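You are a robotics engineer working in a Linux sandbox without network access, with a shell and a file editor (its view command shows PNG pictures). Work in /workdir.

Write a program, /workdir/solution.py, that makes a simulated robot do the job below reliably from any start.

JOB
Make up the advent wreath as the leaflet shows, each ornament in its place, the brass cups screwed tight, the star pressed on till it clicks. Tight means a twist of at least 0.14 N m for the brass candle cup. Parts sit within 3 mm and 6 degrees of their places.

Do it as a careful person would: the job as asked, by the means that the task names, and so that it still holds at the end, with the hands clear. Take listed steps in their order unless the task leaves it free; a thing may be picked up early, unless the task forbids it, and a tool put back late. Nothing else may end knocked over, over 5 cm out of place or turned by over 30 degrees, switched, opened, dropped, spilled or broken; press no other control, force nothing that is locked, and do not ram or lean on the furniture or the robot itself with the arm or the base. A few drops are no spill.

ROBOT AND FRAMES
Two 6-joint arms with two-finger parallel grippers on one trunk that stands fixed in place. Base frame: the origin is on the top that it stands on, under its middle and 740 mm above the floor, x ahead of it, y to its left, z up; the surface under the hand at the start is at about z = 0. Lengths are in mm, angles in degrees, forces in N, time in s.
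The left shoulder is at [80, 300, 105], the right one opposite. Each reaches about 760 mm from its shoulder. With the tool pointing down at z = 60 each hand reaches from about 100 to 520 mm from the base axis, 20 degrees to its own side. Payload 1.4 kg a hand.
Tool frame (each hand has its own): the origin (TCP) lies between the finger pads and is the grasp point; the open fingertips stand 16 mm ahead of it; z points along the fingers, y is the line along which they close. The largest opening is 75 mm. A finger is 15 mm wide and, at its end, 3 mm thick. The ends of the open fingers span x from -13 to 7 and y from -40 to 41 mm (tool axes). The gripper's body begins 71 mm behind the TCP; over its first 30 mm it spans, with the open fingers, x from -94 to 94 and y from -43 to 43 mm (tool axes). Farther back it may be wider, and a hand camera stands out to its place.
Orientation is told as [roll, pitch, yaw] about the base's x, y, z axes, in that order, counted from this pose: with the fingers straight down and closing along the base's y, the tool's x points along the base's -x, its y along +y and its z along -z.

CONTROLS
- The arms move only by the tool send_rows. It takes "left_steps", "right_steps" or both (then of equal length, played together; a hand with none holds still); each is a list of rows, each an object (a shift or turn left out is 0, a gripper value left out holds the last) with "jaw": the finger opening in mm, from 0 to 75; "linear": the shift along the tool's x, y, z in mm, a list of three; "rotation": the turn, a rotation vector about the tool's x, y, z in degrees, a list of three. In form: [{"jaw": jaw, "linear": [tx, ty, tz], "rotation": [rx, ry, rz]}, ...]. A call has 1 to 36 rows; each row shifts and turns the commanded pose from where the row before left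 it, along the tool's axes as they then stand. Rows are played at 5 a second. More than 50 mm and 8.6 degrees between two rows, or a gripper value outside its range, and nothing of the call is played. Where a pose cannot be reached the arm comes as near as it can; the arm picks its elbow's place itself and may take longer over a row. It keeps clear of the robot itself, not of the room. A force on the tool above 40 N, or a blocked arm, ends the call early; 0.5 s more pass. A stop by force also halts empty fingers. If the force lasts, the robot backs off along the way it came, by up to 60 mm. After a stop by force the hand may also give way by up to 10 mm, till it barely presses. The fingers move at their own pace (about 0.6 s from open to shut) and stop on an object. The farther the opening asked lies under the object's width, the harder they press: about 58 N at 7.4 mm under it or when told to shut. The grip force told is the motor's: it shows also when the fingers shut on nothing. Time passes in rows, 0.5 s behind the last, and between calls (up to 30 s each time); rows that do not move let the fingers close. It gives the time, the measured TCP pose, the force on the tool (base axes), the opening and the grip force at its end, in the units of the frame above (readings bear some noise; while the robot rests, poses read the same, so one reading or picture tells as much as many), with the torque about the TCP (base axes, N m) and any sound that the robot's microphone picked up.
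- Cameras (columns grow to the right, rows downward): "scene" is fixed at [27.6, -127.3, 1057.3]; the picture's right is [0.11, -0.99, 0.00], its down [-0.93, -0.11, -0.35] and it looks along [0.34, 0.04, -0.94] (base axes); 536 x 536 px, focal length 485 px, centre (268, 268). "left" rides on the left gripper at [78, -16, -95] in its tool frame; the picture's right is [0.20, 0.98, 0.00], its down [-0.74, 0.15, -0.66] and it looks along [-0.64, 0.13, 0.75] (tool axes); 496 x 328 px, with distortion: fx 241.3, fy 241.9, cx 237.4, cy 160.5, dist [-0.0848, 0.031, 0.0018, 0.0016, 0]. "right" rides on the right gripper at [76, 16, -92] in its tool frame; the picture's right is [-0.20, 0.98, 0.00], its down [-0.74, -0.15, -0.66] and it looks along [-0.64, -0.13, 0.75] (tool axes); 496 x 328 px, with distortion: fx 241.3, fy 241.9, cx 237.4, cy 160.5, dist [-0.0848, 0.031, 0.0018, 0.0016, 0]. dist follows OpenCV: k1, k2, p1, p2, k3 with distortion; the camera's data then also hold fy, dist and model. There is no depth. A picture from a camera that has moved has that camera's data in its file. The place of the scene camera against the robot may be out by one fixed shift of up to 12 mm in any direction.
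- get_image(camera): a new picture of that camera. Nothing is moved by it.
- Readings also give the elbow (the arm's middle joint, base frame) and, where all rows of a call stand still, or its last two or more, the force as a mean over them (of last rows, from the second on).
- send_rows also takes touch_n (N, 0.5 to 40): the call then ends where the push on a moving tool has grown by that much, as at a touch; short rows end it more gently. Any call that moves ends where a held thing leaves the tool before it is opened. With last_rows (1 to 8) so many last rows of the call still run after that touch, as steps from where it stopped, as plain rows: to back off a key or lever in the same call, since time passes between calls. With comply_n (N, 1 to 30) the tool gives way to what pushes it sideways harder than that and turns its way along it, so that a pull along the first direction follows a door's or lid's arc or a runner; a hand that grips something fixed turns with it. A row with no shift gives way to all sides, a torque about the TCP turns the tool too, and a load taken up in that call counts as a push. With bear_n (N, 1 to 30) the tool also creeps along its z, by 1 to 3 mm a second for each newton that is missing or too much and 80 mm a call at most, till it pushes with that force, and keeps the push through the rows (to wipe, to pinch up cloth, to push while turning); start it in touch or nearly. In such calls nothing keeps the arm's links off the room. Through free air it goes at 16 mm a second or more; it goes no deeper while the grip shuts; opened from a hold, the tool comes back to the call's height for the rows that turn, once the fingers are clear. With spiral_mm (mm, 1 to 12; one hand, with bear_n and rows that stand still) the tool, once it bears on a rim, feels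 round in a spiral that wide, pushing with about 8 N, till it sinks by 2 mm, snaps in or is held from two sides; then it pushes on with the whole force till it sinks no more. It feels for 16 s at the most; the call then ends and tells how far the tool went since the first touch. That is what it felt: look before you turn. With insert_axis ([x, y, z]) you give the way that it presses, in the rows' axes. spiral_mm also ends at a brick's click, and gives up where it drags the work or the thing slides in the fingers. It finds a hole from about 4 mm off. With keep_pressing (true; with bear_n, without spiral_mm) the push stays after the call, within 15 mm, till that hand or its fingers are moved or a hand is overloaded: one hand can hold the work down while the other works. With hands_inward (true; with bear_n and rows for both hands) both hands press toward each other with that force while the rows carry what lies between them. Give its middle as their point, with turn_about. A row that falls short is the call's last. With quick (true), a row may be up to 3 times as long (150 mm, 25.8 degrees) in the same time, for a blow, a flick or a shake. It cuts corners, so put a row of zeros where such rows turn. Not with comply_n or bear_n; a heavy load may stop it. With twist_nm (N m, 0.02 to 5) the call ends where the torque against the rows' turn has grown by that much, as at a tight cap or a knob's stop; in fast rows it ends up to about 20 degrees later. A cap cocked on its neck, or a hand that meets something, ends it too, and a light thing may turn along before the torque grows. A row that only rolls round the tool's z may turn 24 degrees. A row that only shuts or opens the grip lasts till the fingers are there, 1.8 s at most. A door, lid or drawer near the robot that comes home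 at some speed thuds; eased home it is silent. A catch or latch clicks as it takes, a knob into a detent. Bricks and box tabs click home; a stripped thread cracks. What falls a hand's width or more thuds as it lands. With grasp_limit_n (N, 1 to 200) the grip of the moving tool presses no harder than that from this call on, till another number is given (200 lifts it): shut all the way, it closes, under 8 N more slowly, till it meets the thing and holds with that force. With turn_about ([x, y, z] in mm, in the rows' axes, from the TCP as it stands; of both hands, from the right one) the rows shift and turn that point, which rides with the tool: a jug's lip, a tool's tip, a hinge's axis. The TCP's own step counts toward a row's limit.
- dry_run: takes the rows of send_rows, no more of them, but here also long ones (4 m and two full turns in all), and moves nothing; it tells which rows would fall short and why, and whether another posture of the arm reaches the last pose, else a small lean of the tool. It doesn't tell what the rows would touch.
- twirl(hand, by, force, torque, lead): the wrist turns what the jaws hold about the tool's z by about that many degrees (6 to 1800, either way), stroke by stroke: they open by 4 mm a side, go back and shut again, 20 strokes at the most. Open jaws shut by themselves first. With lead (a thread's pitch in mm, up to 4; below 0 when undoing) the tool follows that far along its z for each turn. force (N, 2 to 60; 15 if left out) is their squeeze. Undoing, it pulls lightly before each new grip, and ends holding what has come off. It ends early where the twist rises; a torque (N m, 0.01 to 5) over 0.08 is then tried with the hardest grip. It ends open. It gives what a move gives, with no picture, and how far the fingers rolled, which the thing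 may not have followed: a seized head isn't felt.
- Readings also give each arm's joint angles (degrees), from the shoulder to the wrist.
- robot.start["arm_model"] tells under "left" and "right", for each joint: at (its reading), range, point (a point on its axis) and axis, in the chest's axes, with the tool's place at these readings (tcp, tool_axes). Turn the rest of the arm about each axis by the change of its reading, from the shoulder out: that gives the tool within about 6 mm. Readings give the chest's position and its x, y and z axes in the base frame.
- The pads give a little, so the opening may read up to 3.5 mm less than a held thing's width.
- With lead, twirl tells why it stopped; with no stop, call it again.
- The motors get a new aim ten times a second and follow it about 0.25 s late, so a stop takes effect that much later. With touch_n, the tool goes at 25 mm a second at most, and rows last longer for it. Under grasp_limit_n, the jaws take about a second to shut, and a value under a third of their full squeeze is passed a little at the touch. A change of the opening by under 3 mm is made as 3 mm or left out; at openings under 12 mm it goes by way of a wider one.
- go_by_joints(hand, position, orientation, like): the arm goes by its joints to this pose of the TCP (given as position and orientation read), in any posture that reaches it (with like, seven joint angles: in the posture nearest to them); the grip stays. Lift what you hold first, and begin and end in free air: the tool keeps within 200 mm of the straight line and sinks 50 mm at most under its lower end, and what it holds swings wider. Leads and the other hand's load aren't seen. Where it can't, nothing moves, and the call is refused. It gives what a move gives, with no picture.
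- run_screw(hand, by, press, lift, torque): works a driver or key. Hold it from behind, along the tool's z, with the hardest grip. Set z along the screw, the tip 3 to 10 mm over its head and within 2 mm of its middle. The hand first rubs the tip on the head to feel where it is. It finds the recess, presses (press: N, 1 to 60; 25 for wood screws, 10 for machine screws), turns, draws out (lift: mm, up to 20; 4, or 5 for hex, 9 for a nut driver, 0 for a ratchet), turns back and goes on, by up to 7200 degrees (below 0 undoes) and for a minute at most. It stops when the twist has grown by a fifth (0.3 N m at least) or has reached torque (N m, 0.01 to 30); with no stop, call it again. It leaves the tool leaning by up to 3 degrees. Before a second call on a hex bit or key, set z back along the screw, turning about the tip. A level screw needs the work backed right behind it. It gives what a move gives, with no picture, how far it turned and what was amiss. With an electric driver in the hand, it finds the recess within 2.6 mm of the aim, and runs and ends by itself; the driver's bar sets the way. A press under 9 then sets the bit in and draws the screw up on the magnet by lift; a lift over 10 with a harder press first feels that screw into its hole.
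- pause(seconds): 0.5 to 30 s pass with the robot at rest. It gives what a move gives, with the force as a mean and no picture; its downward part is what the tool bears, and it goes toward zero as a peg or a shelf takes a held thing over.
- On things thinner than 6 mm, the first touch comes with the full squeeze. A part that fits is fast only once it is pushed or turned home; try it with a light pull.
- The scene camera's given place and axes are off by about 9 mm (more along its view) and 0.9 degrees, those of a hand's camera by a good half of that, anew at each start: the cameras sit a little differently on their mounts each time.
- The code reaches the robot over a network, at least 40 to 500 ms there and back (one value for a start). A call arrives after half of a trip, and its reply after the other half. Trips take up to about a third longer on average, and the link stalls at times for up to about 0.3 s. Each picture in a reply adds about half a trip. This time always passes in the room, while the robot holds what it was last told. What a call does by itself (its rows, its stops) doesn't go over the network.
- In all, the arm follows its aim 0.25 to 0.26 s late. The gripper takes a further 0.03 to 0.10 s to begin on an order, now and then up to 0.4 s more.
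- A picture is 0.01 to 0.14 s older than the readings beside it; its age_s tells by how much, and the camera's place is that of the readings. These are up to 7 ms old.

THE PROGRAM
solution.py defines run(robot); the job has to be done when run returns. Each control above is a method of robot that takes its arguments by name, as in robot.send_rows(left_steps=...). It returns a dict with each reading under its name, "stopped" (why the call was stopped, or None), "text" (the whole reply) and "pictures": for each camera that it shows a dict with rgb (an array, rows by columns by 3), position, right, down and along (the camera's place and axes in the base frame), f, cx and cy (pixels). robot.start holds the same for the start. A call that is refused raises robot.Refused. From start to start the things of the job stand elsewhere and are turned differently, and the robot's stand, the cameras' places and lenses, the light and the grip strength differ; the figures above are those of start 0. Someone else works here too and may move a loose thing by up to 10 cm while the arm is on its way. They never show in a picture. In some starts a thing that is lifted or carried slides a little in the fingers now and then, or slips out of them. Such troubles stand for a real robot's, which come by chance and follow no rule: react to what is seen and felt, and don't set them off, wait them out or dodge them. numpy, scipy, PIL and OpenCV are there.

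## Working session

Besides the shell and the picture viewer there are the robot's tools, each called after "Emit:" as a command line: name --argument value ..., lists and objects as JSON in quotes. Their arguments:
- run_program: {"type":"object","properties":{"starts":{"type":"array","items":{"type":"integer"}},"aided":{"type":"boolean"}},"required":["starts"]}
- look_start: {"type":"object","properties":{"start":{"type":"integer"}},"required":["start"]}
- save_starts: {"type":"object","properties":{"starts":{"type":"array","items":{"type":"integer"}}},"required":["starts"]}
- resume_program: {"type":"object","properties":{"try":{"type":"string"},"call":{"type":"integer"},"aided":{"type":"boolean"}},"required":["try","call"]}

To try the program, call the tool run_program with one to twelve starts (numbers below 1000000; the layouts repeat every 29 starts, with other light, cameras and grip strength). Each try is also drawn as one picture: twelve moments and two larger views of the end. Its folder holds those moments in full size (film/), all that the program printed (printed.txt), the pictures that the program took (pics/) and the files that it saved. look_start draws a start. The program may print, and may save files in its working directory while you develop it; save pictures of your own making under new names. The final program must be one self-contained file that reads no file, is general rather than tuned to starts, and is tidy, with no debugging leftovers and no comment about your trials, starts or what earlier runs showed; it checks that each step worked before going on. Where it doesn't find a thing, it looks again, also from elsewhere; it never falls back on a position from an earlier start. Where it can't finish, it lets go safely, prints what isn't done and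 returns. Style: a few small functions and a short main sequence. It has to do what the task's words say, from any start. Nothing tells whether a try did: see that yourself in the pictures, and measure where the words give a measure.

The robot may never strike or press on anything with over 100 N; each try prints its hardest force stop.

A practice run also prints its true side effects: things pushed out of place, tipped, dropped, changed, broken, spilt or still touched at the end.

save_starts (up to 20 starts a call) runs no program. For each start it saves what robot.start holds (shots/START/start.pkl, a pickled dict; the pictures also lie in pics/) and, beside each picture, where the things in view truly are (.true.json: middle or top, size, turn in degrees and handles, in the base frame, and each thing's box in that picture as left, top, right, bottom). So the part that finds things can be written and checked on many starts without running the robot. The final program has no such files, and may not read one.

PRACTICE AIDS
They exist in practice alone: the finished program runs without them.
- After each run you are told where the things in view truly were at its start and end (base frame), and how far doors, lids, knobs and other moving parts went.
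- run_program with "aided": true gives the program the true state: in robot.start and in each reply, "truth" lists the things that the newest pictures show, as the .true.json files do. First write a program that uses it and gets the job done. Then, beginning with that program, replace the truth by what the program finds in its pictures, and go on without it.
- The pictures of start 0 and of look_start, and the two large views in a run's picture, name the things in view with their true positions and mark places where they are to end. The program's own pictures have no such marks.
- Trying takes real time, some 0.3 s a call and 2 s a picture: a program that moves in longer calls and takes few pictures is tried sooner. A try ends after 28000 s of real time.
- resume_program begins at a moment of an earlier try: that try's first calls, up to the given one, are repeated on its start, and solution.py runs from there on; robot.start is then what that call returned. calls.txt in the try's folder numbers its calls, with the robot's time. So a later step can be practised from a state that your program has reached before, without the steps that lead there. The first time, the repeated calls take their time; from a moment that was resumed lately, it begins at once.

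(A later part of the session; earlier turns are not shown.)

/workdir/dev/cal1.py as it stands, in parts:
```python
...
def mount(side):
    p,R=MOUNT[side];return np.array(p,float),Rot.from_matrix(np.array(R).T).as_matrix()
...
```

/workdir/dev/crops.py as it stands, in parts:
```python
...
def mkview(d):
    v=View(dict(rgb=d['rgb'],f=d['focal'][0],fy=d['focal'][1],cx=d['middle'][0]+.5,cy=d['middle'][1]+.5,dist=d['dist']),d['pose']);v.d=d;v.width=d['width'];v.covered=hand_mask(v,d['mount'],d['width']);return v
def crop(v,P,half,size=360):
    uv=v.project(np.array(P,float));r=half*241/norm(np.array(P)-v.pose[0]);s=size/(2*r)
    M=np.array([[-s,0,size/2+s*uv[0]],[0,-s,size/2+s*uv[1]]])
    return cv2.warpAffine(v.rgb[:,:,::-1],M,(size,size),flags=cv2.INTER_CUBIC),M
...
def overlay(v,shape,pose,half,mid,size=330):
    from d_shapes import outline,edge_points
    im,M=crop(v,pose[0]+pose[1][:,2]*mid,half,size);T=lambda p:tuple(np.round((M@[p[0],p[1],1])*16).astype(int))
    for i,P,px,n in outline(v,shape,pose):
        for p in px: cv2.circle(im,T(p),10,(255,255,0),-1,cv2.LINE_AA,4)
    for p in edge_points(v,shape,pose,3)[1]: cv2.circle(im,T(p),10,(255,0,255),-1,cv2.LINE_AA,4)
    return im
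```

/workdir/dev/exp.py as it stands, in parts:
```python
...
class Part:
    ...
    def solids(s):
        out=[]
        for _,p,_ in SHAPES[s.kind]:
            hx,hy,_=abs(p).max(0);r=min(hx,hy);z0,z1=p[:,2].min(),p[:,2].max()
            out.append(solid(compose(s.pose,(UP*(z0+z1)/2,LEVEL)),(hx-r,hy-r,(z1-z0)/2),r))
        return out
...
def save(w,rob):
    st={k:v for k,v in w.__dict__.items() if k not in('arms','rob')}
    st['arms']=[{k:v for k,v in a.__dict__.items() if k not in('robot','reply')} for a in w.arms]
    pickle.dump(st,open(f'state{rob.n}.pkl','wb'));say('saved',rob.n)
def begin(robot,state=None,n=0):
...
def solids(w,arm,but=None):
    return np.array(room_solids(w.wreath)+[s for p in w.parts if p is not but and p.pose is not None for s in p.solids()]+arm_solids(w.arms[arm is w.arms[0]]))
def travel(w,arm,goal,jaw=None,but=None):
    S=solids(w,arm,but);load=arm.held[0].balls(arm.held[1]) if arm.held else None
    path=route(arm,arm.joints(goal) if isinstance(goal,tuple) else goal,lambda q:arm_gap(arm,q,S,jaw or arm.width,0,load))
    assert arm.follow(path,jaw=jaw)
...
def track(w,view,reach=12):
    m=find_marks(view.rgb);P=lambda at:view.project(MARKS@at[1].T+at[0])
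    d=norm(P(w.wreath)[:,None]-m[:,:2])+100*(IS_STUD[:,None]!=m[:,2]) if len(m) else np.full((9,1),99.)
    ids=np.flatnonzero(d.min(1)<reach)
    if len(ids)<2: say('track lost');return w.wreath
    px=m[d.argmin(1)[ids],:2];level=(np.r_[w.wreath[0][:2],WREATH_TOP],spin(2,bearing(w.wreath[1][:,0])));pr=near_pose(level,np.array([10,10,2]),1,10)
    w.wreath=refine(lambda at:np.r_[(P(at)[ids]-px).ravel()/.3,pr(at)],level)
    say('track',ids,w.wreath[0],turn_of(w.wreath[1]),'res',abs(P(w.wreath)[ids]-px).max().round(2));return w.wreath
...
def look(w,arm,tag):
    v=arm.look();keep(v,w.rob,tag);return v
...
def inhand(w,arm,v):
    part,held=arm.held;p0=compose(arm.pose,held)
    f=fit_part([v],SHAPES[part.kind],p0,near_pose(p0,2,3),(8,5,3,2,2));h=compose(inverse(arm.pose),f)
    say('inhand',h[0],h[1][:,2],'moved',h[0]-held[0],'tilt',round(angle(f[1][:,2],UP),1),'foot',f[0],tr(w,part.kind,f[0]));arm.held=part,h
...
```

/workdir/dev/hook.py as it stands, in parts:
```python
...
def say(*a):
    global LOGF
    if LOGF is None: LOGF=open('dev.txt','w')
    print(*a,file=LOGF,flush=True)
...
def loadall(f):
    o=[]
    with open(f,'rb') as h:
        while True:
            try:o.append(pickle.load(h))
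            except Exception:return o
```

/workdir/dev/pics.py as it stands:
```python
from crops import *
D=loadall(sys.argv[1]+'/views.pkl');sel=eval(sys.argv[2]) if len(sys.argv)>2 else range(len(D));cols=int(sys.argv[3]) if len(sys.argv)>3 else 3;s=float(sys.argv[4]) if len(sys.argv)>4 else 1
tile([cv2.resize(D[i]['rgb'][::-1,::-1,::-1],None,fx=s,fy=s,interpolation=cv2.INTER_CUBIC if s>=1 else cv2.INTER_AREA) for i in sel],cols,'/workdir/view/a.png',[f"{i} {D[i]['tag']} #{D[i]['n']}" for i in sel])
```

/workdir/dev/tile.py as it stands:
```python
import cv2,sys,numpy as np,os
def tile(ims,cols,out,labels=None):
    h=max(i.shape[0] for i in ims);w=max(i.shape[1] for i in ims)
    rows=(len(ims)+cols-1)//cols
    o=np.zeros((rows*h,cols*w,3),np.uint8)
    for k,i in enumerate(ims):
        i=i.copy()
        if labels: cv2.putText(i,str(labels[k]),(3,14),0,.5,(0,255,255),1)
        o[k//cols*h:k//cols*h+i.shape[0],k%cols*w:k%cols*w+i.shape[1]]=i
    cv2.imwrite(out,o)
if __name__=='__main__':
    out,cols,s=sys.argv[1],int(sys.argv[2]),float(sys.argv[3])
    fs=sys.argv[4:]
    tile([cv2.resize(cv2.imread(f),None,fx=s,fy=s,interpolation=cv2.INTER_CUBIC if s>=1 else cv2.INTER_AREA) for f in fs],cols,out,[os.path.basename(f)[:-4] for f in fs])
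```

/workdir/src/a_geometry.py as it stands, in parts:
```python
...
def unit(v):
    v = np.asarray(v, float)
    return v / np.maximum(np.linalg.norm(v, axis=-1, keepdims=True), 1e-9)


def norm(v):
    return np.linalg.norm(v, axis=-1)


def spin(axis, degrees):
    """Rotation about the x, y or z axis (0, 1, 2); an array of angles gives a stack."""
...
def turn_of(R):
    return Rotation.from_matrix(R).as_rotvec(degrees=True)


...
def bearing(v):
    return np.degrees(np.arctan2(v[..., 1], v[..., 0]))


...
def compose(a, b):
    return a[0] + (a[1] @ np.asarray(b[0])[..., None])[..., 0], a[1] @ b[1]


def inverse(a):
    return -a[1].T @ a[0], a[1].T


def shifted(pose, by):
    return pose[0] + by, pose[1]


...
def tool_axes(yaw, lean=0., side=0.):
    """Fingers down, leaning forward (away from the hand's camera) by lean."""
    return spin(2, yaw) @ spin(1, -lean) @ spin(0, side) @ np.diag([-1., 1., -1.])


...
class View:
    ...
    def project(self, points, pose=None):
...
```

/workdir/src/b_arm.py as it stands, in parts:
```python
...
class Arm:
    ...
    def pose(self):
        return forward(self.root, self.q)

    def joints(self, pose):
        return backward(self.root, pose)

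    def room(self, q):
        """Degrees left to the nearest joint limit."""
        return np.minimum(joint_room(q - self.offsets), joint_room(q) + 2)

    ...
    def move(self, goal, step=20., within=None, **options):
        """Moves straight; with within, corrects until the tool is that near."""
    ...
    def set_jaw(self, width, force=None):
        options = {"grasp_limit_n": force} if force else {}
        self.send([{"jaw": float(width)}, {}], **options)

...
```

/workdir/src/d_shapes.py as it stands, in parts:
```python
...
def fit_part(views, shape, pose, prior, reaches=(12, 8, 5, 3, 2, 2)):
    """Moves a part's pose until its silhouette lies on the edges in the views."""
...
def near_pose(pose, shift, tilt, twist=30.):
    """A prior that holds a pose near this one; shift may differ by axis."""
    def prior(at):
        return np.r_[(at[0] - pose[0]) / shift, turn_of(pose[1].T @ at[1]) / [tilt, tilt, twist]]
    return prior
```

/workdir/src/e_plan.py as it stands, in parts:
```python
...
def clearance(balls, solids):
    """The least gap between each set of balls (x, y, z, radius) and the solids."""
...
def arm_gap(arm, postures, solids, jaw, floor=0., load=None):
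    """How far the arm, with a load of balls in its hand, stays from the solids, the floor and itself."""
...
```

```bash
cd /workdir; ls runs | tail -1; cat runs/019*/dev.txt | cut -c1-300
```

```text
019_start21
grip fir right head 20.0 lean 25 gap 42.6 room 34.4 [15.02 12.95 95.6  46.52 -2.1  -4.51]
fit1 [-5.92 -3.81 -1.19] [-1.12  0.78 -4.75]
fit2 [-4.55 -2.88  0.74] [-0.39 -1.16 -0.24]
width 18.8
inhand [39.94 -0.56 95.39] [-0.42  0.01 -0.91] moved [ 0.73 -0.69  2.4 ] tilt 0.1 foot [ 438.75 -200.34   31.99] {'centre': [444.0, -198.0, 90.0], 'yaw': -70.0, 'tilt': 1, 'foot_top_z': [33.0, 147.0]}
grip fir right head 60.0 lean 25 gap 68.2 room 28.5 [54.8  18.13 84.89 52.08 -2.2  -4.72]
track [0 2 3 7 8] [301.99  43.09  34.81] [ 0.17  0.05 -0.2 ] res 0.16
inhand [40.07 -0.39 95.46] [-0.42  0.01 -0.91] moved [0.13 0.18 0.07] tilt 0.3 foot [298.45  44.61  60.85] {'centre': [302.0, 45.0, 116.0], 'yaw': -29.0, 'tilt': 1, 'foot_top_z': [59.0, 174.0]}
track [0 2 3 7] [301.16  43.87  35.93] [ 0.25  0.17 -0.16] res 0.14
inhand [40.36 -0.44 95.94] [-0.43  0.01 -0.9 ] moved [ 0.3  -0.05  0.48] tilt 1.2 foot [302.87  40.72  39.04] {'centre': [307.0, 41.0, 94.0], 'yaw': -29.0, 'tilt': 1, 'foot_top_z': [37.0, 151.0]}
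saved 57
down foot [ 0.34 -1.03 -8.91] f [1.9, 3.1, 1.3] [-0.04, 0.01, -0.03] w 18.8 roll -5 {'centre': [305.0, 43.0, 83.0], 'yaw': -30.0, 'tilt': 0, 'foot_top_z': [26.0, 139.0]} [295.0, 43.0, 21.0] None
track [0 2 3 7] [301.67  43.95  35.5 ] [0.27 0.26 0.05] res 0.13
inhand [41.96 -0.26 97.6 ] [-0.49 -0.   -0.87] moved [1.59 0.18 1.66] tilt 4.1 foot [300.92  42.34  24.84] {'centre': [305.0, 43.0, 83.0], 'yaw': -30.0, 'tilt': 0, 'foot_top_z': [26.0, 139.0]}
[ -0.71  -1.66 -10.66]
in -12 foot [ -0.39  -1.26 -15.17] f [1.6, 1.9, -0.5] [0.0, -0.04, -0.02] w 18.6 roll -5 {'centre': [303.0, 40.0, 78.0], 'yaw': -29.0, 'tilt': 4, 'foot_top_z': [20.0, 136.0]} [295.0, 43.0, 21.0] None
in -18 foot [ -0.61  -0.13 -18.97] f [3.4, 4.1, 1.7] [-0.1, 0.01, 0.05] w 18.8 roll -5 {'centre': [303.0, 40.0, 74.0], 'yaw': -30.0, 'tilt': 3, 'foot_top_z': [16.0, 132.0]} [295.0, 43.0, 21.0] None
in -24 foot [  2.32   4.34 -19.7 ] f [2.7, 3.8, 3.6] [-0.09, 0.08, 0.02] w 18.6 roll -5 {'centre': [304.0, 42.0, 73.0], 'yaw': -29.0, 'tilt': 0, 'foot_top_z': [16.0, 130.0]} [295.0, 43.0, 21.0] None
in -30 foot [  6.68  11.85 -19.34] f [2.2, 4.1, 7.9] [-0.15, 0.1, -0.03] w 18.4 roll -5 {'centre': [307.0, 46.0, 74.0], 'yaw': -29.0, 'tilt': 4, 'foot_top_z': [15.0, 133.0]} [295.0, 43.0, 21.0] None
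open foot [  2.47   1.93 -18.37] f [-1.9, -2.2, -1.3] [0.07, -0.03, 0.01] w 34.4 roll -5 {'centre': [304.0, 42.0, 73.0], 'yaw': -29.0, 'tilt': 0, 'foot_top_z': [17.0, 130.0]} [295.0, 43.0, 21.0] None
left foot [ -4.5  -12.71  11.59] f [1.3, 2.7, -1.3] [0.02, -0.08, -0.05] w 34.4 roll -5 {'centre': [304.0, 42.0, 73.0], 'yaw': -29.0, 'tilt': 0, 'foot_top_z': [17.0, 130.0]} [295.0, 43.0, 21.0] None
saved 72
grip gold right head 0.0 lean 20 gap 23.8 room 38.5 [ 1.08 22.26 94.89 42.85  0.37  1.01]
fit1 [-5.12 -3.43 -3.15] [-1.06  0.39  6.52]
fit2 [-5.81 -3.73 -1.93] [-1.35  0.17  6.69]
width 28.9
inhand [11.22 -1.31 44.33] [-0.33  0.03 -0.95] moved [-0.87 -1.1   1.43] tilt 1.8 foot [ 467.37 -299.4    29.9 ] {'centre': [473.0, -295.0, 60.0], 'yaw': 161.0, 'tilt': 0, 'foot_top_z': [32.0, 88.0]}
grip gold right head 50.0 lean 20 gap 13.4 room 37.4 [ 48.33  11.4  104.91  43.68  -0.94  -1.5 ]
track [2 3 4 5 6] [301.18  43.11  34.63] [ 0.04  0.15 -0.07] res 0.16
inhand [10.96 -1.51 45.04] [-0.33  0.03 -0.94] moved [-0.27 -0.2   0.71] tilt 1.1 foot [300.84 -29.14  58.89] {'centre': [305.0, -30.0, 87.0], 'yaw': -149.0, 'tilt': 2, 'foot_top_z': [59.0, 115.0]}
track [2 3 4 5] [300.84  43.58  35.08] [0.1  0.2  0.15] res 0.24
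inhand [11.06 -1.42 44.65] [-0.33  0.03 -0.94] moved [ 0.11  0.09 -0.39] tilt 0.3 foot [300.61 -31.43  41.52] {'centre': [304.0, -33.0, 69.0], 'yaw': -149.0, 'tilt': 1, 'foot_top_z': [41.0, 97.0]}
saved 87
down foot [ 0.38  0.01 -4.32] f [0.9, 0.1, 1.0] [-0.07, 0.04, -0.04] w 28.9 roll -2 {'centre': [305.0, -32.0, 59.0], 'yaw': -149.0, 'tilt': 0, 'foot_top_z': [31.0, 87.0]} [295.0, 43.0, 21.0] None
track [2 3 4 5] [300.5   43.36  34.12] [-0.09  0.24  0.01] res 0.25
inhand [ 9.96 -1.35 45.33] [-0.31  0.03 -0.95] moved [-1.1   0.07  0.68] tilt 1.6 foot [302.15 -29.38  30.37] {'centre': [305.0, -32.0, 59.0], 'yaw': -149.0, 'tilt': 0, 'foot_top_z': [31.0, 87.0]}
[ 1.66  1.27 -3.86]
in -12 foot [  0.73   1.04 -10.4 ] f [-2.4, -3.7, -1.1] [0.05, 0.03, 0.03] w 28.9 roll -2 {'centre': [305.0, -31.0, 52.0], 'yaw': -149.0, 'tilt': 1, 'foot_top_z': [24.0, 80.0]} [295.0, 43.0, 21.0] None
in -18 foot [  0.66   1.39 -17.32] f [0.8, -0.4, 0.7] [0.0, 0.05, 0.04] w 28.9 roll -1 {'centre': [305.0, -31.0, 45.0], 'yaw': -150.0, 'tilt': 1, 'foot_top_z': [17.0, 74.0]} [295.0, 43.0, 21.0] None
in -24 foot [  0.48   1.15 -18.72] f [-1.2, 1.0, 4.5] [-0.1, 0.07, -0.03] w 28.9 roll -2 {'centre': [305.0, -31.0, 44.0], 'yaw': -149.0, 'tilt': 1, 'foot_top_z': [16.0, 72.0]} [295.0, 43.0, 21.0] None
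in -30 foot [  0.62   1.34 -19.12] f [0.6, 1.5, 9.8] [-0.16, 0.07, -0.04] w 29.1 roll -1 {'centre': [305.0, -31.0, 44.0], 'yaw': -150.0, 'tilt': 1, 'foot_top_z': [16.0, 72.0]} [295.0, 43.0, 21.0] None
open foot [  0.47   0.49 -18.48] f [-1.1, -2.0, -1.3] [0.12, -0.03, -0.01] w 46.0 roll -2 {'centre': [305.0, -32.0, 44.0], 'yaw': -149.0, 'tilt': 0, 'foot_top_z': [17.0, 72.0]} [295.0, 43.0, 21.0] None
left foot [-5.03 -8.2  15.17] f [1.3, 1.0, -3.1] [0.09, -0.07, -0.01] w 46.0 roll -2 {'centre': [305.0, -32.0, 44.0], 'yaw': -149.0, 'tilt': 0, 'foot_top_z': [17.0, 72.0]} [295.0, 43.0, 21.0] None
saved 102
grip rose right head 0.0 lean 20 gap 29.9 room 30.7 [ 12.55 -22.5  138.58  44.36   4.26  11.82]
fit1 [-4.49 -0.59  2.  ] [0.   0.11 1.62]
fit2 [-4.72 -0.6   2.16] [-0.12  0.35  1.36]
width 35.0
inhand [10.13  0.47 41.04] [-0.31  0.02 -0.95] moved [-0.59  1.17  0.56] tilt 2.1 foot [ 263.46 -259.98   45.86] {'centre': [269.0, -259.0, 69.0], 'yaw': -92.0, 'tilt': 0, 'foot_top_z': [44.0, 93.0]}
grip rose right head 60.0 lean 20 gap 8.7 room 37.1 [ 64.69  16.09 100.07  44.09   1.44   4.46]
track [0 4 5] [300.91  44.27  36.32] [ 0.12  0.15 -0.05] res 0.04
inhand [10.19  0.35 41.31] [-0.31  0.03 -0.95] moved [ 0.05 -0.12  0.26] tilt 0.6 foot [223.94  44.92  59.42] {'centre': [229.0, 43.0, 81.0], 'yaw': -32.0, 'tilt': 2, 'foot_top_z': [56.0, 106.0]}
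track [0 5] [300.84  44.94  35.33] [ 0.05 -0.23  0.01] res 0.01
inhand [11.38  0.43 41.36] [-0.36  0.02 -0.93] moved [1.2  0.08 0.06] tilt 3.0 foot [226.18  44.03  43.78] {'centre': [232.0, 42.0, 66.0], 'yaw': -33.0, 'tilt': 2, 'foot_top_z': [41.0, 91.0]}
saved 115
down foot [ 5.73  8.4  -0.25] f [1.1, 3.4, 4.0] [-0.15, 0.02, -0.03] w 35.0 roll 4 {'centre': [234.0, 47.0, 59.0], 'yaw': -35.0, 'tilt': 13, 'foot_top_z': [31.0, 87.0]} [295.0, 43.0, 21.0] None
track [0 5] [301.53  43.9   35.  ] [-0.    0.01 -0.39] res 0.0
inhand [15.37  1.08 40.61] [-0.52  0.   -0.85] moved [ 3.99  0.65 -0.76] tilt 8.2 foot [230.    50.24  33.95] {'centre': [234.0, 47.0, 59.0], 'yaw': -35.0, 'tilt': 13, 'foot_top_z': [31.0, 87.0]}
[ 2.42  5.86 -1.06]
down foot [ 2.43  1.99 -1.21] f [-2.9, -2.4, 2.2] [-0.09, 0.04, -0.08] w 35.0 roll 4 {'centre': [230.0, 39.0, 59.0], 'yaw': -35.0, 'tilt': 9, 'foot_top_z': [32.0, 86.0]} [295.0, 43.0, 21.0] None
track [0 5] [302.52  44.16  35.15] [ 0.01 -0.07 -0.64] res 0.0
inhand [18.24  1.51 38.9 ] [-0.64 -0.01 -0.77] moved [ 2.87  0.44 -1.71] tilt 7.6 foot [227.93  43.71  33.72] {'centre': [230.0, 39.0, 59.0], 'yaw': -35.0, 'tilt': 9, 'foot_top_z': [32.0, 86.0]}
[-0.58 -1.29 -1.35]
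down foot [ 2.88  2.22 -1.5 ] f [-1.3, 3.0, 3.1] [-0.15, 0.08, -0.06] w 35.0 roll 4 {'centre': [230.0, 37.0, 59.0], 'yaw': -37.0, 'tilt': 11, 'foot_top_z': [31.0, 86.0]} [295.0, 43.0, 21.0] None
track [0 5] [303.35  44.48  35.25] [ 0.02 -0.13 -0.88] res 0.01
inhand [19.17  2.31 37.25] [-0.7  -0.04 -0.71] moved [ 0.93  0.8  -1.65] tilt 4.7 foot [229.84  46.05  34.22] {'centre': [230.0, 37.0, 59.0], 'yaw': -37.0, 'tilt': 11, 'foot_top_z': [31.0, 86.0]}
[ 0.47  0.44 -0.86]
down foot [ 3.45  1.97 -0.87] f [-0.6, -1.0, 3.6] [-0.08, 0.11, 0.0] w 34.8 roll 4 {'centre': [230.0, 35.0, 59.0], 'yaw': -38.0, 'tilt': 12, 'foot_top_z': [31.0, 87.0]} [295.0, 43.0, 21.0] None
track lost
inhand [19.36  2.9  34.84] [-0.72 -0.06 -0.69] moved [ 0.19  0.59 -2.42] tilt 1.2 foot [231.32  46.27  35.74] {'centre': [230.0, 35.0, 59.0], 'yaw': -38.0, 'tilt': 12, 'foot_top_z': [31.0, 87.0]}
[1.95 0.69 0.66]
in -12 foot [ 7.31  7.45 -1.61] f [1.5, -0.1, 4.1] [-0.13, 0.07, 0.01] w 34.2 roll 3 {'centre': [234.0, 38.0, 58.0], 'yaw': -42.0, 'tilt': 24, 'foot_top_z': [28.0, 88.0]} [295.0, 43.0, 21.0] None
in -18 foot [ 7.86  8.97 -2.65] f [0.2, 1.0, 3.6] [-0.13, 0.01, -0.02] w 34.2 roll 3 {'centre': [235.0, 39.0, 58.0], 'yaw': -42.0, 'tilt': 26, 'foot_top_z': [27.0, 88.0]} [295.0, 43.0, 21.0] None
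in -24 foot [10.7  12.71 -5.22] f [-0.7, -2.2, 4.8] [-0.13, 0.09, 0.03] w 34.0 roll 3 {'centre': [236.0, 41.0, 57.0], 'yaw': -44.0, 'tilt': 33, 'foot_top_z': [25.0, 88.0]} [295.0, 43.0, 21.0] None
in -30 foot [12.34 15.75 -7.77] f [1.3, -0.8, 4.5] [-0.14, 0.0, 0.0] w 34.0 roll 3 {'centre': [237.0, 43.0, 55.0], 'yaw': -45.0, 'tilt': 39, 'foot_top_z': [24.0, 87.0]} [295.0, 43.0, 21.0] None
open foot [-0.66  0.89 -7.02] f [1.7, -0.9, -1.8] [0.05, -0.03, -0.01] w 54.1 roll 4 {'centre': [231.0, 25.0, 44.0], 'yaw': -42.0, 'tilt': 74, 'foot_top_z': [12.0, 76.0]} [295.0, 43.0, 21.0] None
left foot [-13.81 -20.17  17.76] f [2.7, 3.8, 0.5] [0.08, -0.06, 0.07] w 54.1 roll 5 {'centre': [231.0, 25.0, 44.0], 'yaw': -42.0, 'tilt': 74, 'foot_top_z': [12.0, 76.0]} [295.0, 43.0, 21.0] None
saved 136
grip cone right head 340.0 lean 25 gap 40.2 room 39.3 [-20.42  -7.6  129.98  32.62  -0.18  -0.38]
fit1 [-6.24 -4.03  0.2 ] [-0.33  0.03 -3.26]
fit2 [-5.97 -4.4  -0.25] [-0.74 -0.15 -7.98]
width 30.6
inhand [15.7  -0.39 41.99] [-0.4   0.04 -0.91] moved [-0.05  0.28 -0.11] tilt 2.2 foot [ 327.69 -407.08   34.98] {'centre': [335.0, -403.0, 65.0], 'yaw': 94.0, 'tilt': 0, 'foot_top_z': [34.0, 96.0]}
grip cone right head 30.0 lean 25 gap 13.6 room 34.7 [49.07 30.63 79.28 46.31  8.37 18.17]
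track [0 7] [301.3   43.16  34.07] [-0.14  0.36 -0.47] res 0.03
inhand [15.96 -0.29 42.15] [-0.41  0.04 -0.91] moved [0.26 0.09 0.16] tilt 0.3 foot [377.91  44.45  62.43] {'centre': [382.0, 45.0, 94.0], 'yaw': 143.0, 'tilt': 2, 'foot_top_z': [62.0, 125.0]}
track [2 7] [301.37  43.15  34.6 ] [-0.08  0.02 -0.31] res 0.0
inhand [15.59 -0.52 42.13] [-0.39  0.05 -0.92] moved [-0.37 -0.23 -0.02] tilt 0.9 foot [373.71  41.76  37.71] {'centre': [378.0, 43.0, 68.0], 'yaw': 144.0, 'tilt': 3, 'foot_top_z': [36.0, 100.0]}
saved 151
down foot [ 0.16  0.3  -4.6 ] f [3.1, 3.7, 2.0] [-0.06, 0.09, -0.05] w 30.6 roll 17 {'centre': [380.0, 43.0, 61.0], 'yaw': 144.0, 'tilt': 3, 'foot_top_z': [29.0, 93.0]} [295.0, 43.0, 21.0] None
track [2 7] [300.19  43.54  34.14] [-0.16  0.05 -0.16] res 0.01
inhand [14.37 -0.17 41.68] [-0.32  0.03 -0.95] moved [-1.22  0.35 -0.45] tilt 4.6 foot [376.2   43.78  30.89] {'centre': [380.0, 43.0, 61.0], 'yaw': 144.0, 'tilt': 3, 'foot_top_z': [29.0, 93.0]}
[ 2.01  0.45 -3.19]
in -12 foot [ 1.    0.77 -8.94] f [-1.4, -0.9, -0.4] [-0.02, -0.03, -0.03] w 30.6 roll 17 {'centre': [381.0, 45.0, 55.0], 'yaw': 145.0, 'tilt': 7, 'foot_top_z': [22.0, 89.0]} [295.0, 43.0, 21.0] None
in -18 foot [  0.94   0.91 -10.84] f [0.5, 1.1, 4.6] [-0.05, -0.01, 0.05] w 30.2 roll 17 {'centre': [381.0, 45.0, 54.0], 'yaw': 145.0, 'tilt': 7, 'foot_top_z': [21.0, 87.0]} [295.0, 43.0, 21.0] None
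in -24 foot [  1.18   1.54 -12.99] f [4.8, 4.9, 8.3] [-0.07, 0.14, -0.03] w 30.0 roll 18 {'centre': [381.0, 45.0, 53.0], 'yaw': 147.0, 'tilt': 8, 'foot_top_z': [20.0, 86.0]} [295.0, 43.0, 21.0] None
in -30 foot [  1.     2.21 -13.68] f [3.3, 2.5, 8.1] [0.01, 0.14, -0.02] w 30.0 roll 17 {'centre': [381.0, 45.0, 53.0], 'yaw': 148.0, 'tilt': 7, 'foot_top_z': [19.0, 86.0]} [295.0, 43.0, 21.0] None
open foot [  0.98   0.9  -11.03] f [-3.6, -3.6, -0.7] [0.09, 0.01, -0.04] w 52.1 roll 17 {'centre': [379.0, 43.0, 47.0], 'yaw': 148.0, 'tilt': 0, 'foot_top_z': [17.0, 78.0]} [295.0, 43.0, 21.0] None
left foot [-7.16 -7.73 20.01] f [2.2, 0.3, -1.4] [0.0, -0.06, 0.04] w 52.1 roll 17 {'centre': [379.0, 43.0, 47.0], 'yaw': 148.0, 'tilt': 0, 'foot_top_z': [17.0, 78.0]} [295.0, 43.0, 21.0] None
saved 166
```

```bash
cd /workdir/dev; python3 -c "
from hook import *
D=loadall('/workdir/runs/019_start21/views.pkl')
print([(i,d['tag'],d['n']) for i,d in enumerate(D)])"; python3 pics.py ../runs/019_start21 "[2,5,6,15,18,19,28,31,32,44,47,48]" 3 1
```

```text
[(0, 'fir', 46), (1, 'fir', 48), (2, 'fir at', 50), (3, 'fir held', 53), (4, 'over', 55), (5, 'over', 57), (6, 'down', 59), (7, 'in -12', 61), (8, 'in -18', 63), (9, 'in -24', 65), (10, 'in -30', 67), (11, 'open', 70), (12, 'left', 72), (13, 'gold', 74), (14, 'gold', 76), (15, 'gold at', 80), (16, 'gold held', 83), (17, 'over', 85), (18, 'over', 87), (19, 'down', 89), (20, 'in -12', 91), (21, 'in -18', 93), (22, 'in -24', 95), (23, 'in -30', 97), (24, 'open', 100), (25, 'left', 102), (26, 'rose', 104), (27, 'rose', 106), (28, 'rose at', 108), (29, 'rose held', 111), (30, 'over', 113), (31, 'over', 115), (32, 'down', 117), (33, 'down', 119), (34, 'down', 121), (35, 'down', 123), (36, 'in -12', 125), (37, 'in -18', 127), (38, 'in -24', 129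), (39, 'in -30', 131), (40, 'open', 134), (41, 'left', 136), (42, 'cone', 138), (43, 'cone', 140), (44, 'cone at', 144), (45, 'cone held', 147), (46, 'over', 149), (47, 'over', 151), (48, 'down', 153), (49, 'in -12', 155), (50, 'in -18', 157), (51, 'in -24', 159), (52, 'in -30', 161), (53, 'open', 164), (54, 'left', 166)]
```

View /workdir/view/a.png

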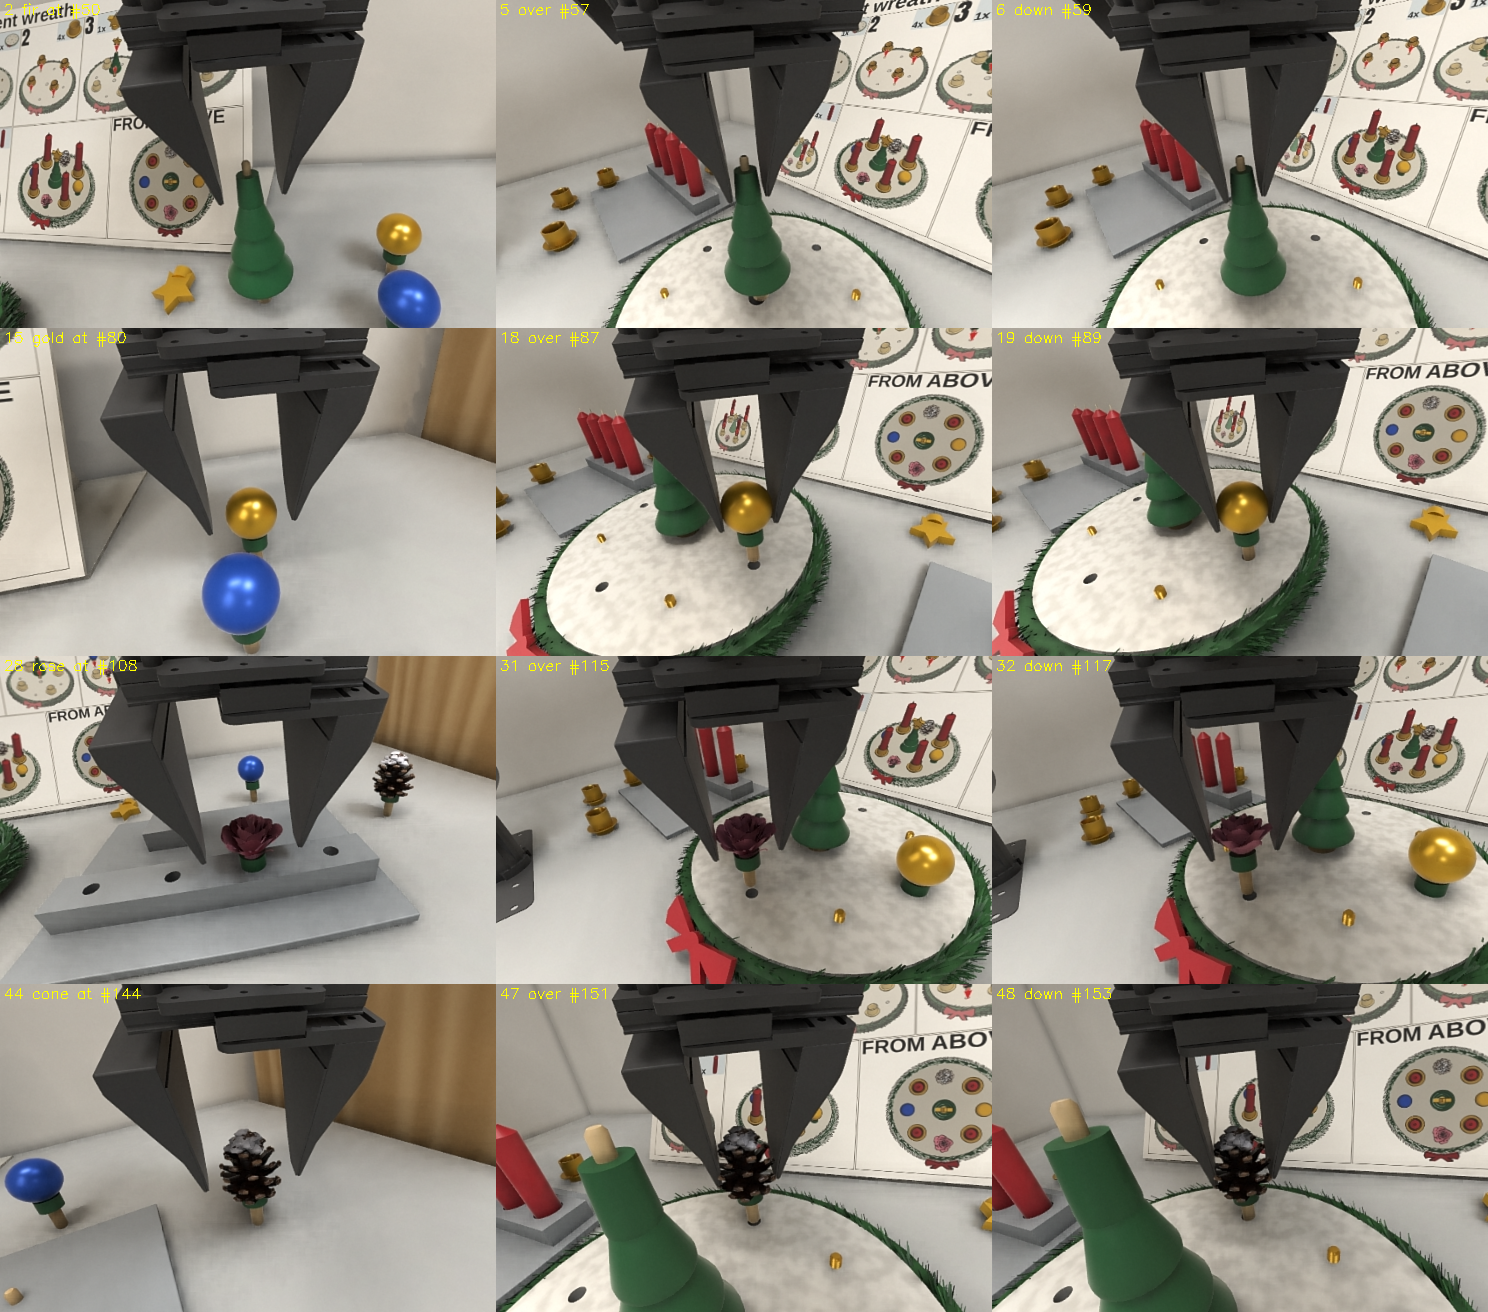

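```bash
cd /workdir; cat >> dev/exp.py <<'E'
def watch(w,arm,target,other_eye,count=8000):
    chance=np.random.default_rng(1)
    yaw,lean,side,dist=chance.uniform([-100,-10,-15,190],[100,45,15,330],(count,4)).T
    axes=tool_axes(bearing(target-arm.root)+yaw,lean,side)
    tools=(target-np.einsum('nij,nj->ni',axes,unit([-0.42,0.1*arm.sign,0.9])*dist[:,None]+arm.mount[0]),axes)
    q=arm.joints(tools);eyes=compose(tools,arm.mount)[0]
    sep=norm(np.cross(unit(eyes-target),unit(other_eye-target)))
    sc=sep-dist/600-.3*unit(eyes-target)[:,2]
    idx=np.flatnonzero(arm.room(q)>5);idx=idx[np.argsort(-sc[idx])][:600]
    S=solids(w,arm);gap=arm_gap(arm,q[idx],S,75)
    ray=target+unit(eyes[idx]-target)[:,None]*np.linspace(30,170,15)[:,None]
    Sp=np.array([s for p in w.parts if p.pose is not None for s in p.solids()])
    los=clearance(np.concatenate([ray,np.zeros(ray.shape[:2]+(1,))],-1),Sp)
    i=idx[np.flatnonzero((gap>30)&(los>12))[0]]
    say('watch',q[i],'eye',eyes[i]-target,'sep %.2f'%sep[i]);travel(w,arm,q[i],75)
E
cat > solution.py <<'E'
import sys;sys.path.insert(0,'/workdir/dev')
from exp import *
def run(robot):
    w=begin(robot,'/workdir/runs/019_start21/state72.pkl',72);L,R=w.arms;rob=w.rob
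    s=[p for p in w.parts if p.kind=='star'][0];fir=[p for p in w.parts if p.kind=='fir'][0]
    A=spin(2,2)@spin(1,-97)@spin(2,90);s.pose=(np.array([441-5,-125-3,6.])-A[:,2]*18,A);p0=s.pose
    def grasp(pose,lean):
        Rt=tool_axes(bearing(-pose[1][:,2]),lean);P=pose[0]+pose[1][:,2]*23.6;t=P-Rt@[0,0,12];t+=Rt[:,2]*(t[2]-(1.5+16*np.cos(np.radians(lean))+6.5*np.sin(np.radians(lean))))/-Rt[2,2]*1
        return t,Rt
    G=grasp(s.pose,33);say(G[0],R.joints(G),arm_gap(R,R.joints(G)[None],solids(w,R,s),50))
    travel(w,R,(G[0]+50*UP,tool_axes(0,10)),50);vs=[look(w,R,'star')]
    pr=near_pose(p0,np.array([10,10,1.5]),10,3)
    s.pose=fit_part(vs,SHAPES['star'],p0,pr,(25,18,12,8,5,3,2,2));say('fit1',s.pose[0]-p0[0],turn_of(s.pose[1]@p0[1].T))
    R.move(shifted(grasp(s.pose,33),20*UP));vs.append(look(w,R,'star'))
    s.pose=fit_part(vs,SHAPES['star'],s.pose,pr,(5,3,2,2));say('fit2',s.pose[0]-p0[0],turn_of(s.pose[1]@p0[1].T))
    R.move(grasp(s.pose,33),step=6,within=1);look(w,R,'star at');say(R.pose[0],grasp(s.pose,33)[0]);R.set_jaw(0,30)
    held=compose(inverse(R.pose),s.pose);say('width',R.width)
    R.move(shifted(R.pose,35*UP),step=8);v=look(w,R,'star held');s.pose=None;R.held=s,held;inhand(w,R,v)
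    top=fir.pose[0]+114*UP
    yaws=np.arange(0,360,5.);T=compose((top+15*UP,spin(2,yaws)),inverse(R.held[1]));q=R.joints(T);room=R.room(q);gap=arm_gap(R,q,solids(w,R),35)
    say([(y,round(r),round(g)) for y,r,g in zip(yaws,room,gap) if r>0])
    w.yaw=yaws[np.minimum(room,gap).argmax()]
    travel(w,R,compose((top+15*UP,spin(2,w.yaw)),inverse(R.held[1])));v=look(w,R,'over');track(w,v);inhand(w,R,v)
    watch(w,L,top,v.pose[0]);v=look(w,L,'watch');save(w,rob)
E
```

```text
(no output)
```

Emit:
resume_program --try "019_start21" --call 72 --aided true

```text
start 21: the program ran to its end; ended at 114 s after 14 calls; force stops 0; side effects: none; picture: runs/020_start21/film.png
truly, at the start (base frame, mm): wreath base middle [295.0, 43.0, 21.0], turned -90.0 degrees; red advent candle middle [355.0, 385.0, 58.0], turned -90.0 degrees; red advent candle middle [355.0, 335.0, 58.0], turned -90.0 degrees; red advent candle middle [355.0, 285.0, 58.0], turned -90.0 degrees; red advent candle middle [355.0, 235.0, 58.0], turned -90.0 degrees; pink rose pick middle [268.0, -260.0, 33.0], turned -92.0 degrees; gold bauble pick middle [473.0, -294.0, 28.0], turned 161.0 degrees; pine cone pick middle [335.0, -402.0, 31.0], turned 93.0 degrees; blue bauble pick middle [419.0, -282.0, 28.0], turned -17.0 degrees; tall wooden fir middle [445.0, -196.0, 57.0], turned -70.0 degrees; brass candle cup middle [264.0, 418.0, 23.0], turned -171.0 degrees; brass candle cup middle [179.0, 294.0, 15.0], turned 17.0 degrees; brass candle cup middle [191.0, 412.0, 15.0], turned -9.0 degrees; brass candle cup middle [434.0, 321.0, 15.0], turned -19.0 degrees; tree star middle [441.0, -125.0, 6.0], turned -88.0 degrees; candle board middle [315.0, 310.0, 13.0], turned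 -90.0 degrees
truly, at the end (base frame, mm): wreath base middle [295.0, 43.0, 21.0], turned -90.0 degrees; red advent candle middle [355.0, 385.0, 58.0], turned -90.0 degrees; red advent candle middle [355.0, 335.0, 58.0], turned -90.0 degrees; red advent candle middle [355.0, 285.0, 58.0], turned -90.0 degrees; red advent candle middle [355.0, 235.0, 58.0], turned -90.0 degrees; pink rose pick middle [268.0, -260.0, 33.0], turned -92.0 degrees; gold bauble pick middle [473.0, -294.0, 28.0], turned 161.0 degrees; pine cone pick middle [335.0, -402.0, 31.0], turned 93.0 degrees; blue bauble pick middle [419.0, -282.0, 28.0], turned -17.0 degrees; tall wooden fir middle [304.0, 42.0, 73.0], turned -29.0 degrees; brass candle cup middle [264.0, 418.0, 23.0], turned -171.0 degrees; brass candle cup middle [179.0, 294.0, 15.0], turned 17.0 degrees; brass candle cup middle [191.0, 412.0, 15.0], turned -9.0 degrees; brass candle cup middle [434.0, 321.0, 15.0], turned -19.0 degrees; tree star middle [457.0, -134.0, 6.0], turned -54.0 degrees; advent wreath leaflet middle [583.0, 30.0, 133.0], turned -90.0 degrees
```

```bash
cd /workdir; ls runs | tail -1; cat runs/020*/dev.txt | cut -c1-600; cd dev; python3 pics.py ../runs/020_start21 "range(len(D))" 3 1
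```

```text
020_start21
[ 421.92 -128.49   18.46] [ 29.27  14.84 115.15  20.02  14.45  23.38] [12.03]
fit1 [-3.46  0.76  0.22] [-2.27  1.45 -1.15]
fit2 [-4.05  1.1   1.25] [-1.38 -0.15 -1.93]
[ 418.66 -126.21   18.1 ] [ 418.63 -126.41   18.46]
width 0.0
inhand [-21.66  -0.36  22.71] [ 0.9   0.   -0.44] moved [0. 0. 0.] tilt 96.8 foot [ 449.92 -125.7    43.68] {'centre': [457.0, -134.0, 6.0], 'yaw': -54.0, 'tilt': 97, 'foot_top_z': [-3.0, 15.0]}
[(np.float64(20.0), 1, 37), (np.float64(25.0), 13, 37), (np.float64(30.0), 24, 37), (np.float64(35.0), 18, 37), (np.float64(40.0), 6, 37), (np.float64(255.0), 8, 27), (np.float64(260.0), 21, 27), (np.float64(265.0), 22, 26), (np.float64(270.0), 10, 27)]
track [0 1 2 4] [299.4   42.05  32.84] [-0.39 -0.    0.31] res 0.13
inhand [-21.66  -0.36  22.71] [ 0.9   0.   -0.44] moved [ 0.  0. -0.] tilt 0.7 foot [304.02  44.13 148.11] {'centre': [457.0, -134.0, 6.0], 'yaw': -54.0, 'tilt': 97, 'foot_top_z': [-3.0, 15.0]}
watch [-42.87 -25.12 117.44  45.75  10.    24.74] eye [-100.29  159.52   74.17] sep 1.00
saved 86
```

View /workdir/view/a.png

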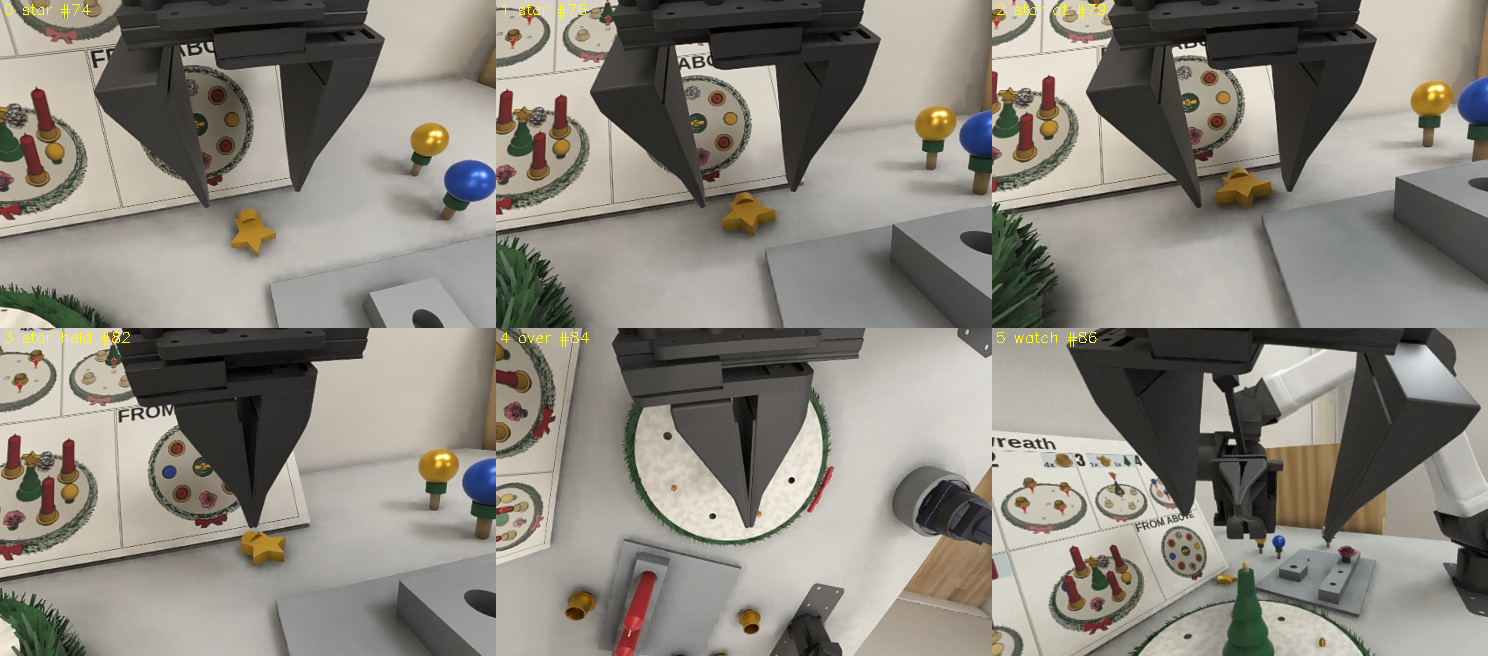

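```bash
cd /workdir/dev; cat > t1.py <<'E'
from crops import *
from exp import *
D=loadall('/workdir/runs/020_start21/views.pkl');V=[mkview(d) for d in D]
A=spin(2,2)@spin(1,-97)@spin(2,90);p0=(np.array([441-5,-125-3,6.])-A[:,2]*18,A)
pr=near_pose(p0,np.array([10,10,1.5]),10,3)
p=fit_part(V[:1],SHAPES['star'],p0,pr,(25,18,12,8,5,3,2,2));p=fit_part(V[:2],SHAPES['star'],p,pr,(5,3,2,2));print(p[0]+18*p[1][:,2])
p3=fit_part(V[:3],SHAPES['star'],p,pr,(5,3,2,2));print(p3[0]+18*p3[1][:,2])
ims=[]
for v,d in zip(V[:3],D):
    im=overlay(v,SHAPES['star'],p,45,18,500);_,M=crop(v,p[0]+p[1][:,2]*18,45,500)
    for s in (-1,1):
        P=np.array([(-16,s*d['width']/2,-1),(-3,s*d['width']/2,16.5),(6.5,s*d['width']/2,16.5),(6.5,s*d['width']/2,-20)])
        px=v.project(P,d['mount']);cv2.polylines(im,[np.round(np.c_[px,np.ones(4)]@M.T).astype(np.int32)],False,(0,255,0),1)
    ims.append(im);print(d['tool'][0],d['width'])
tile(ims,3,'/workdir/view/a.png')
E
python3 t1.py; python3 - <<'E'
import sys;sys.path.insert(0,'/workdir/dev')
from hook import *
for c in loadall('/workdir/runs/020_start21/calls.pkl'):
    r=c[3];print(c[0],c[1],r.get('right_position'),r.get('right_orientation'),r.get('right_ft_force'),r.get('right_grip_width'))
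E
```

```text
[ 431.95 -126.36    7.21]
[ 433.43 -126.53    5.5 ]
[ 423.56 -128.42   70.32] 50.4
[ 418.62 -127.43   37.78] 50.4
[ 418.66 -126.21   18.1 ] 50.4
73 send_rows [430.6, -121.6, 75.5] [0.1, -14.3, 0.1] [-2.2, -1.0, 0.0] 50.4
74 get_image None None None None
75 send_rows [423.2, -118.7, 47.2] [0.2, -36.2, 1.0] [7.2, 2.7, 0.3] 50.4
76 get_image None None None None
77 send_rows [422.1, -118.1, 28.2] [0.8, -36.5, 0.0] [-0.3, -0.9, 2.8] 50.4
78 send_rows [424.0, -118.9, 27.6] [1.0, -36.3, -0.5] [-2.5, -1.6, 1.2] 50.4
79 get_image None None None None
80 send_rows [424.6, -119.0, 26.2] [0.9, -36.4, -0.1] [0.1, -0.6, 0.9] 0.0
81 send_rows [424.7, -118.5, 60.4] [0.8, -36.1, 0.1] [-2.6, -3.2, -3.7] 0.0
82 get_image None None None None
83 send_rows [305.9, 40.7, 178.6] [8.3, 62.1, -53.9] [-3.8, -0.6, -1.1] 0.0
84 get_image None None None None
85 send_rows [306.1, 40.7, 178.7] [8.3, 62.1, -53.9] [-3.5, -1.1, 0.0] 0.0
86 get_image None None None None
```

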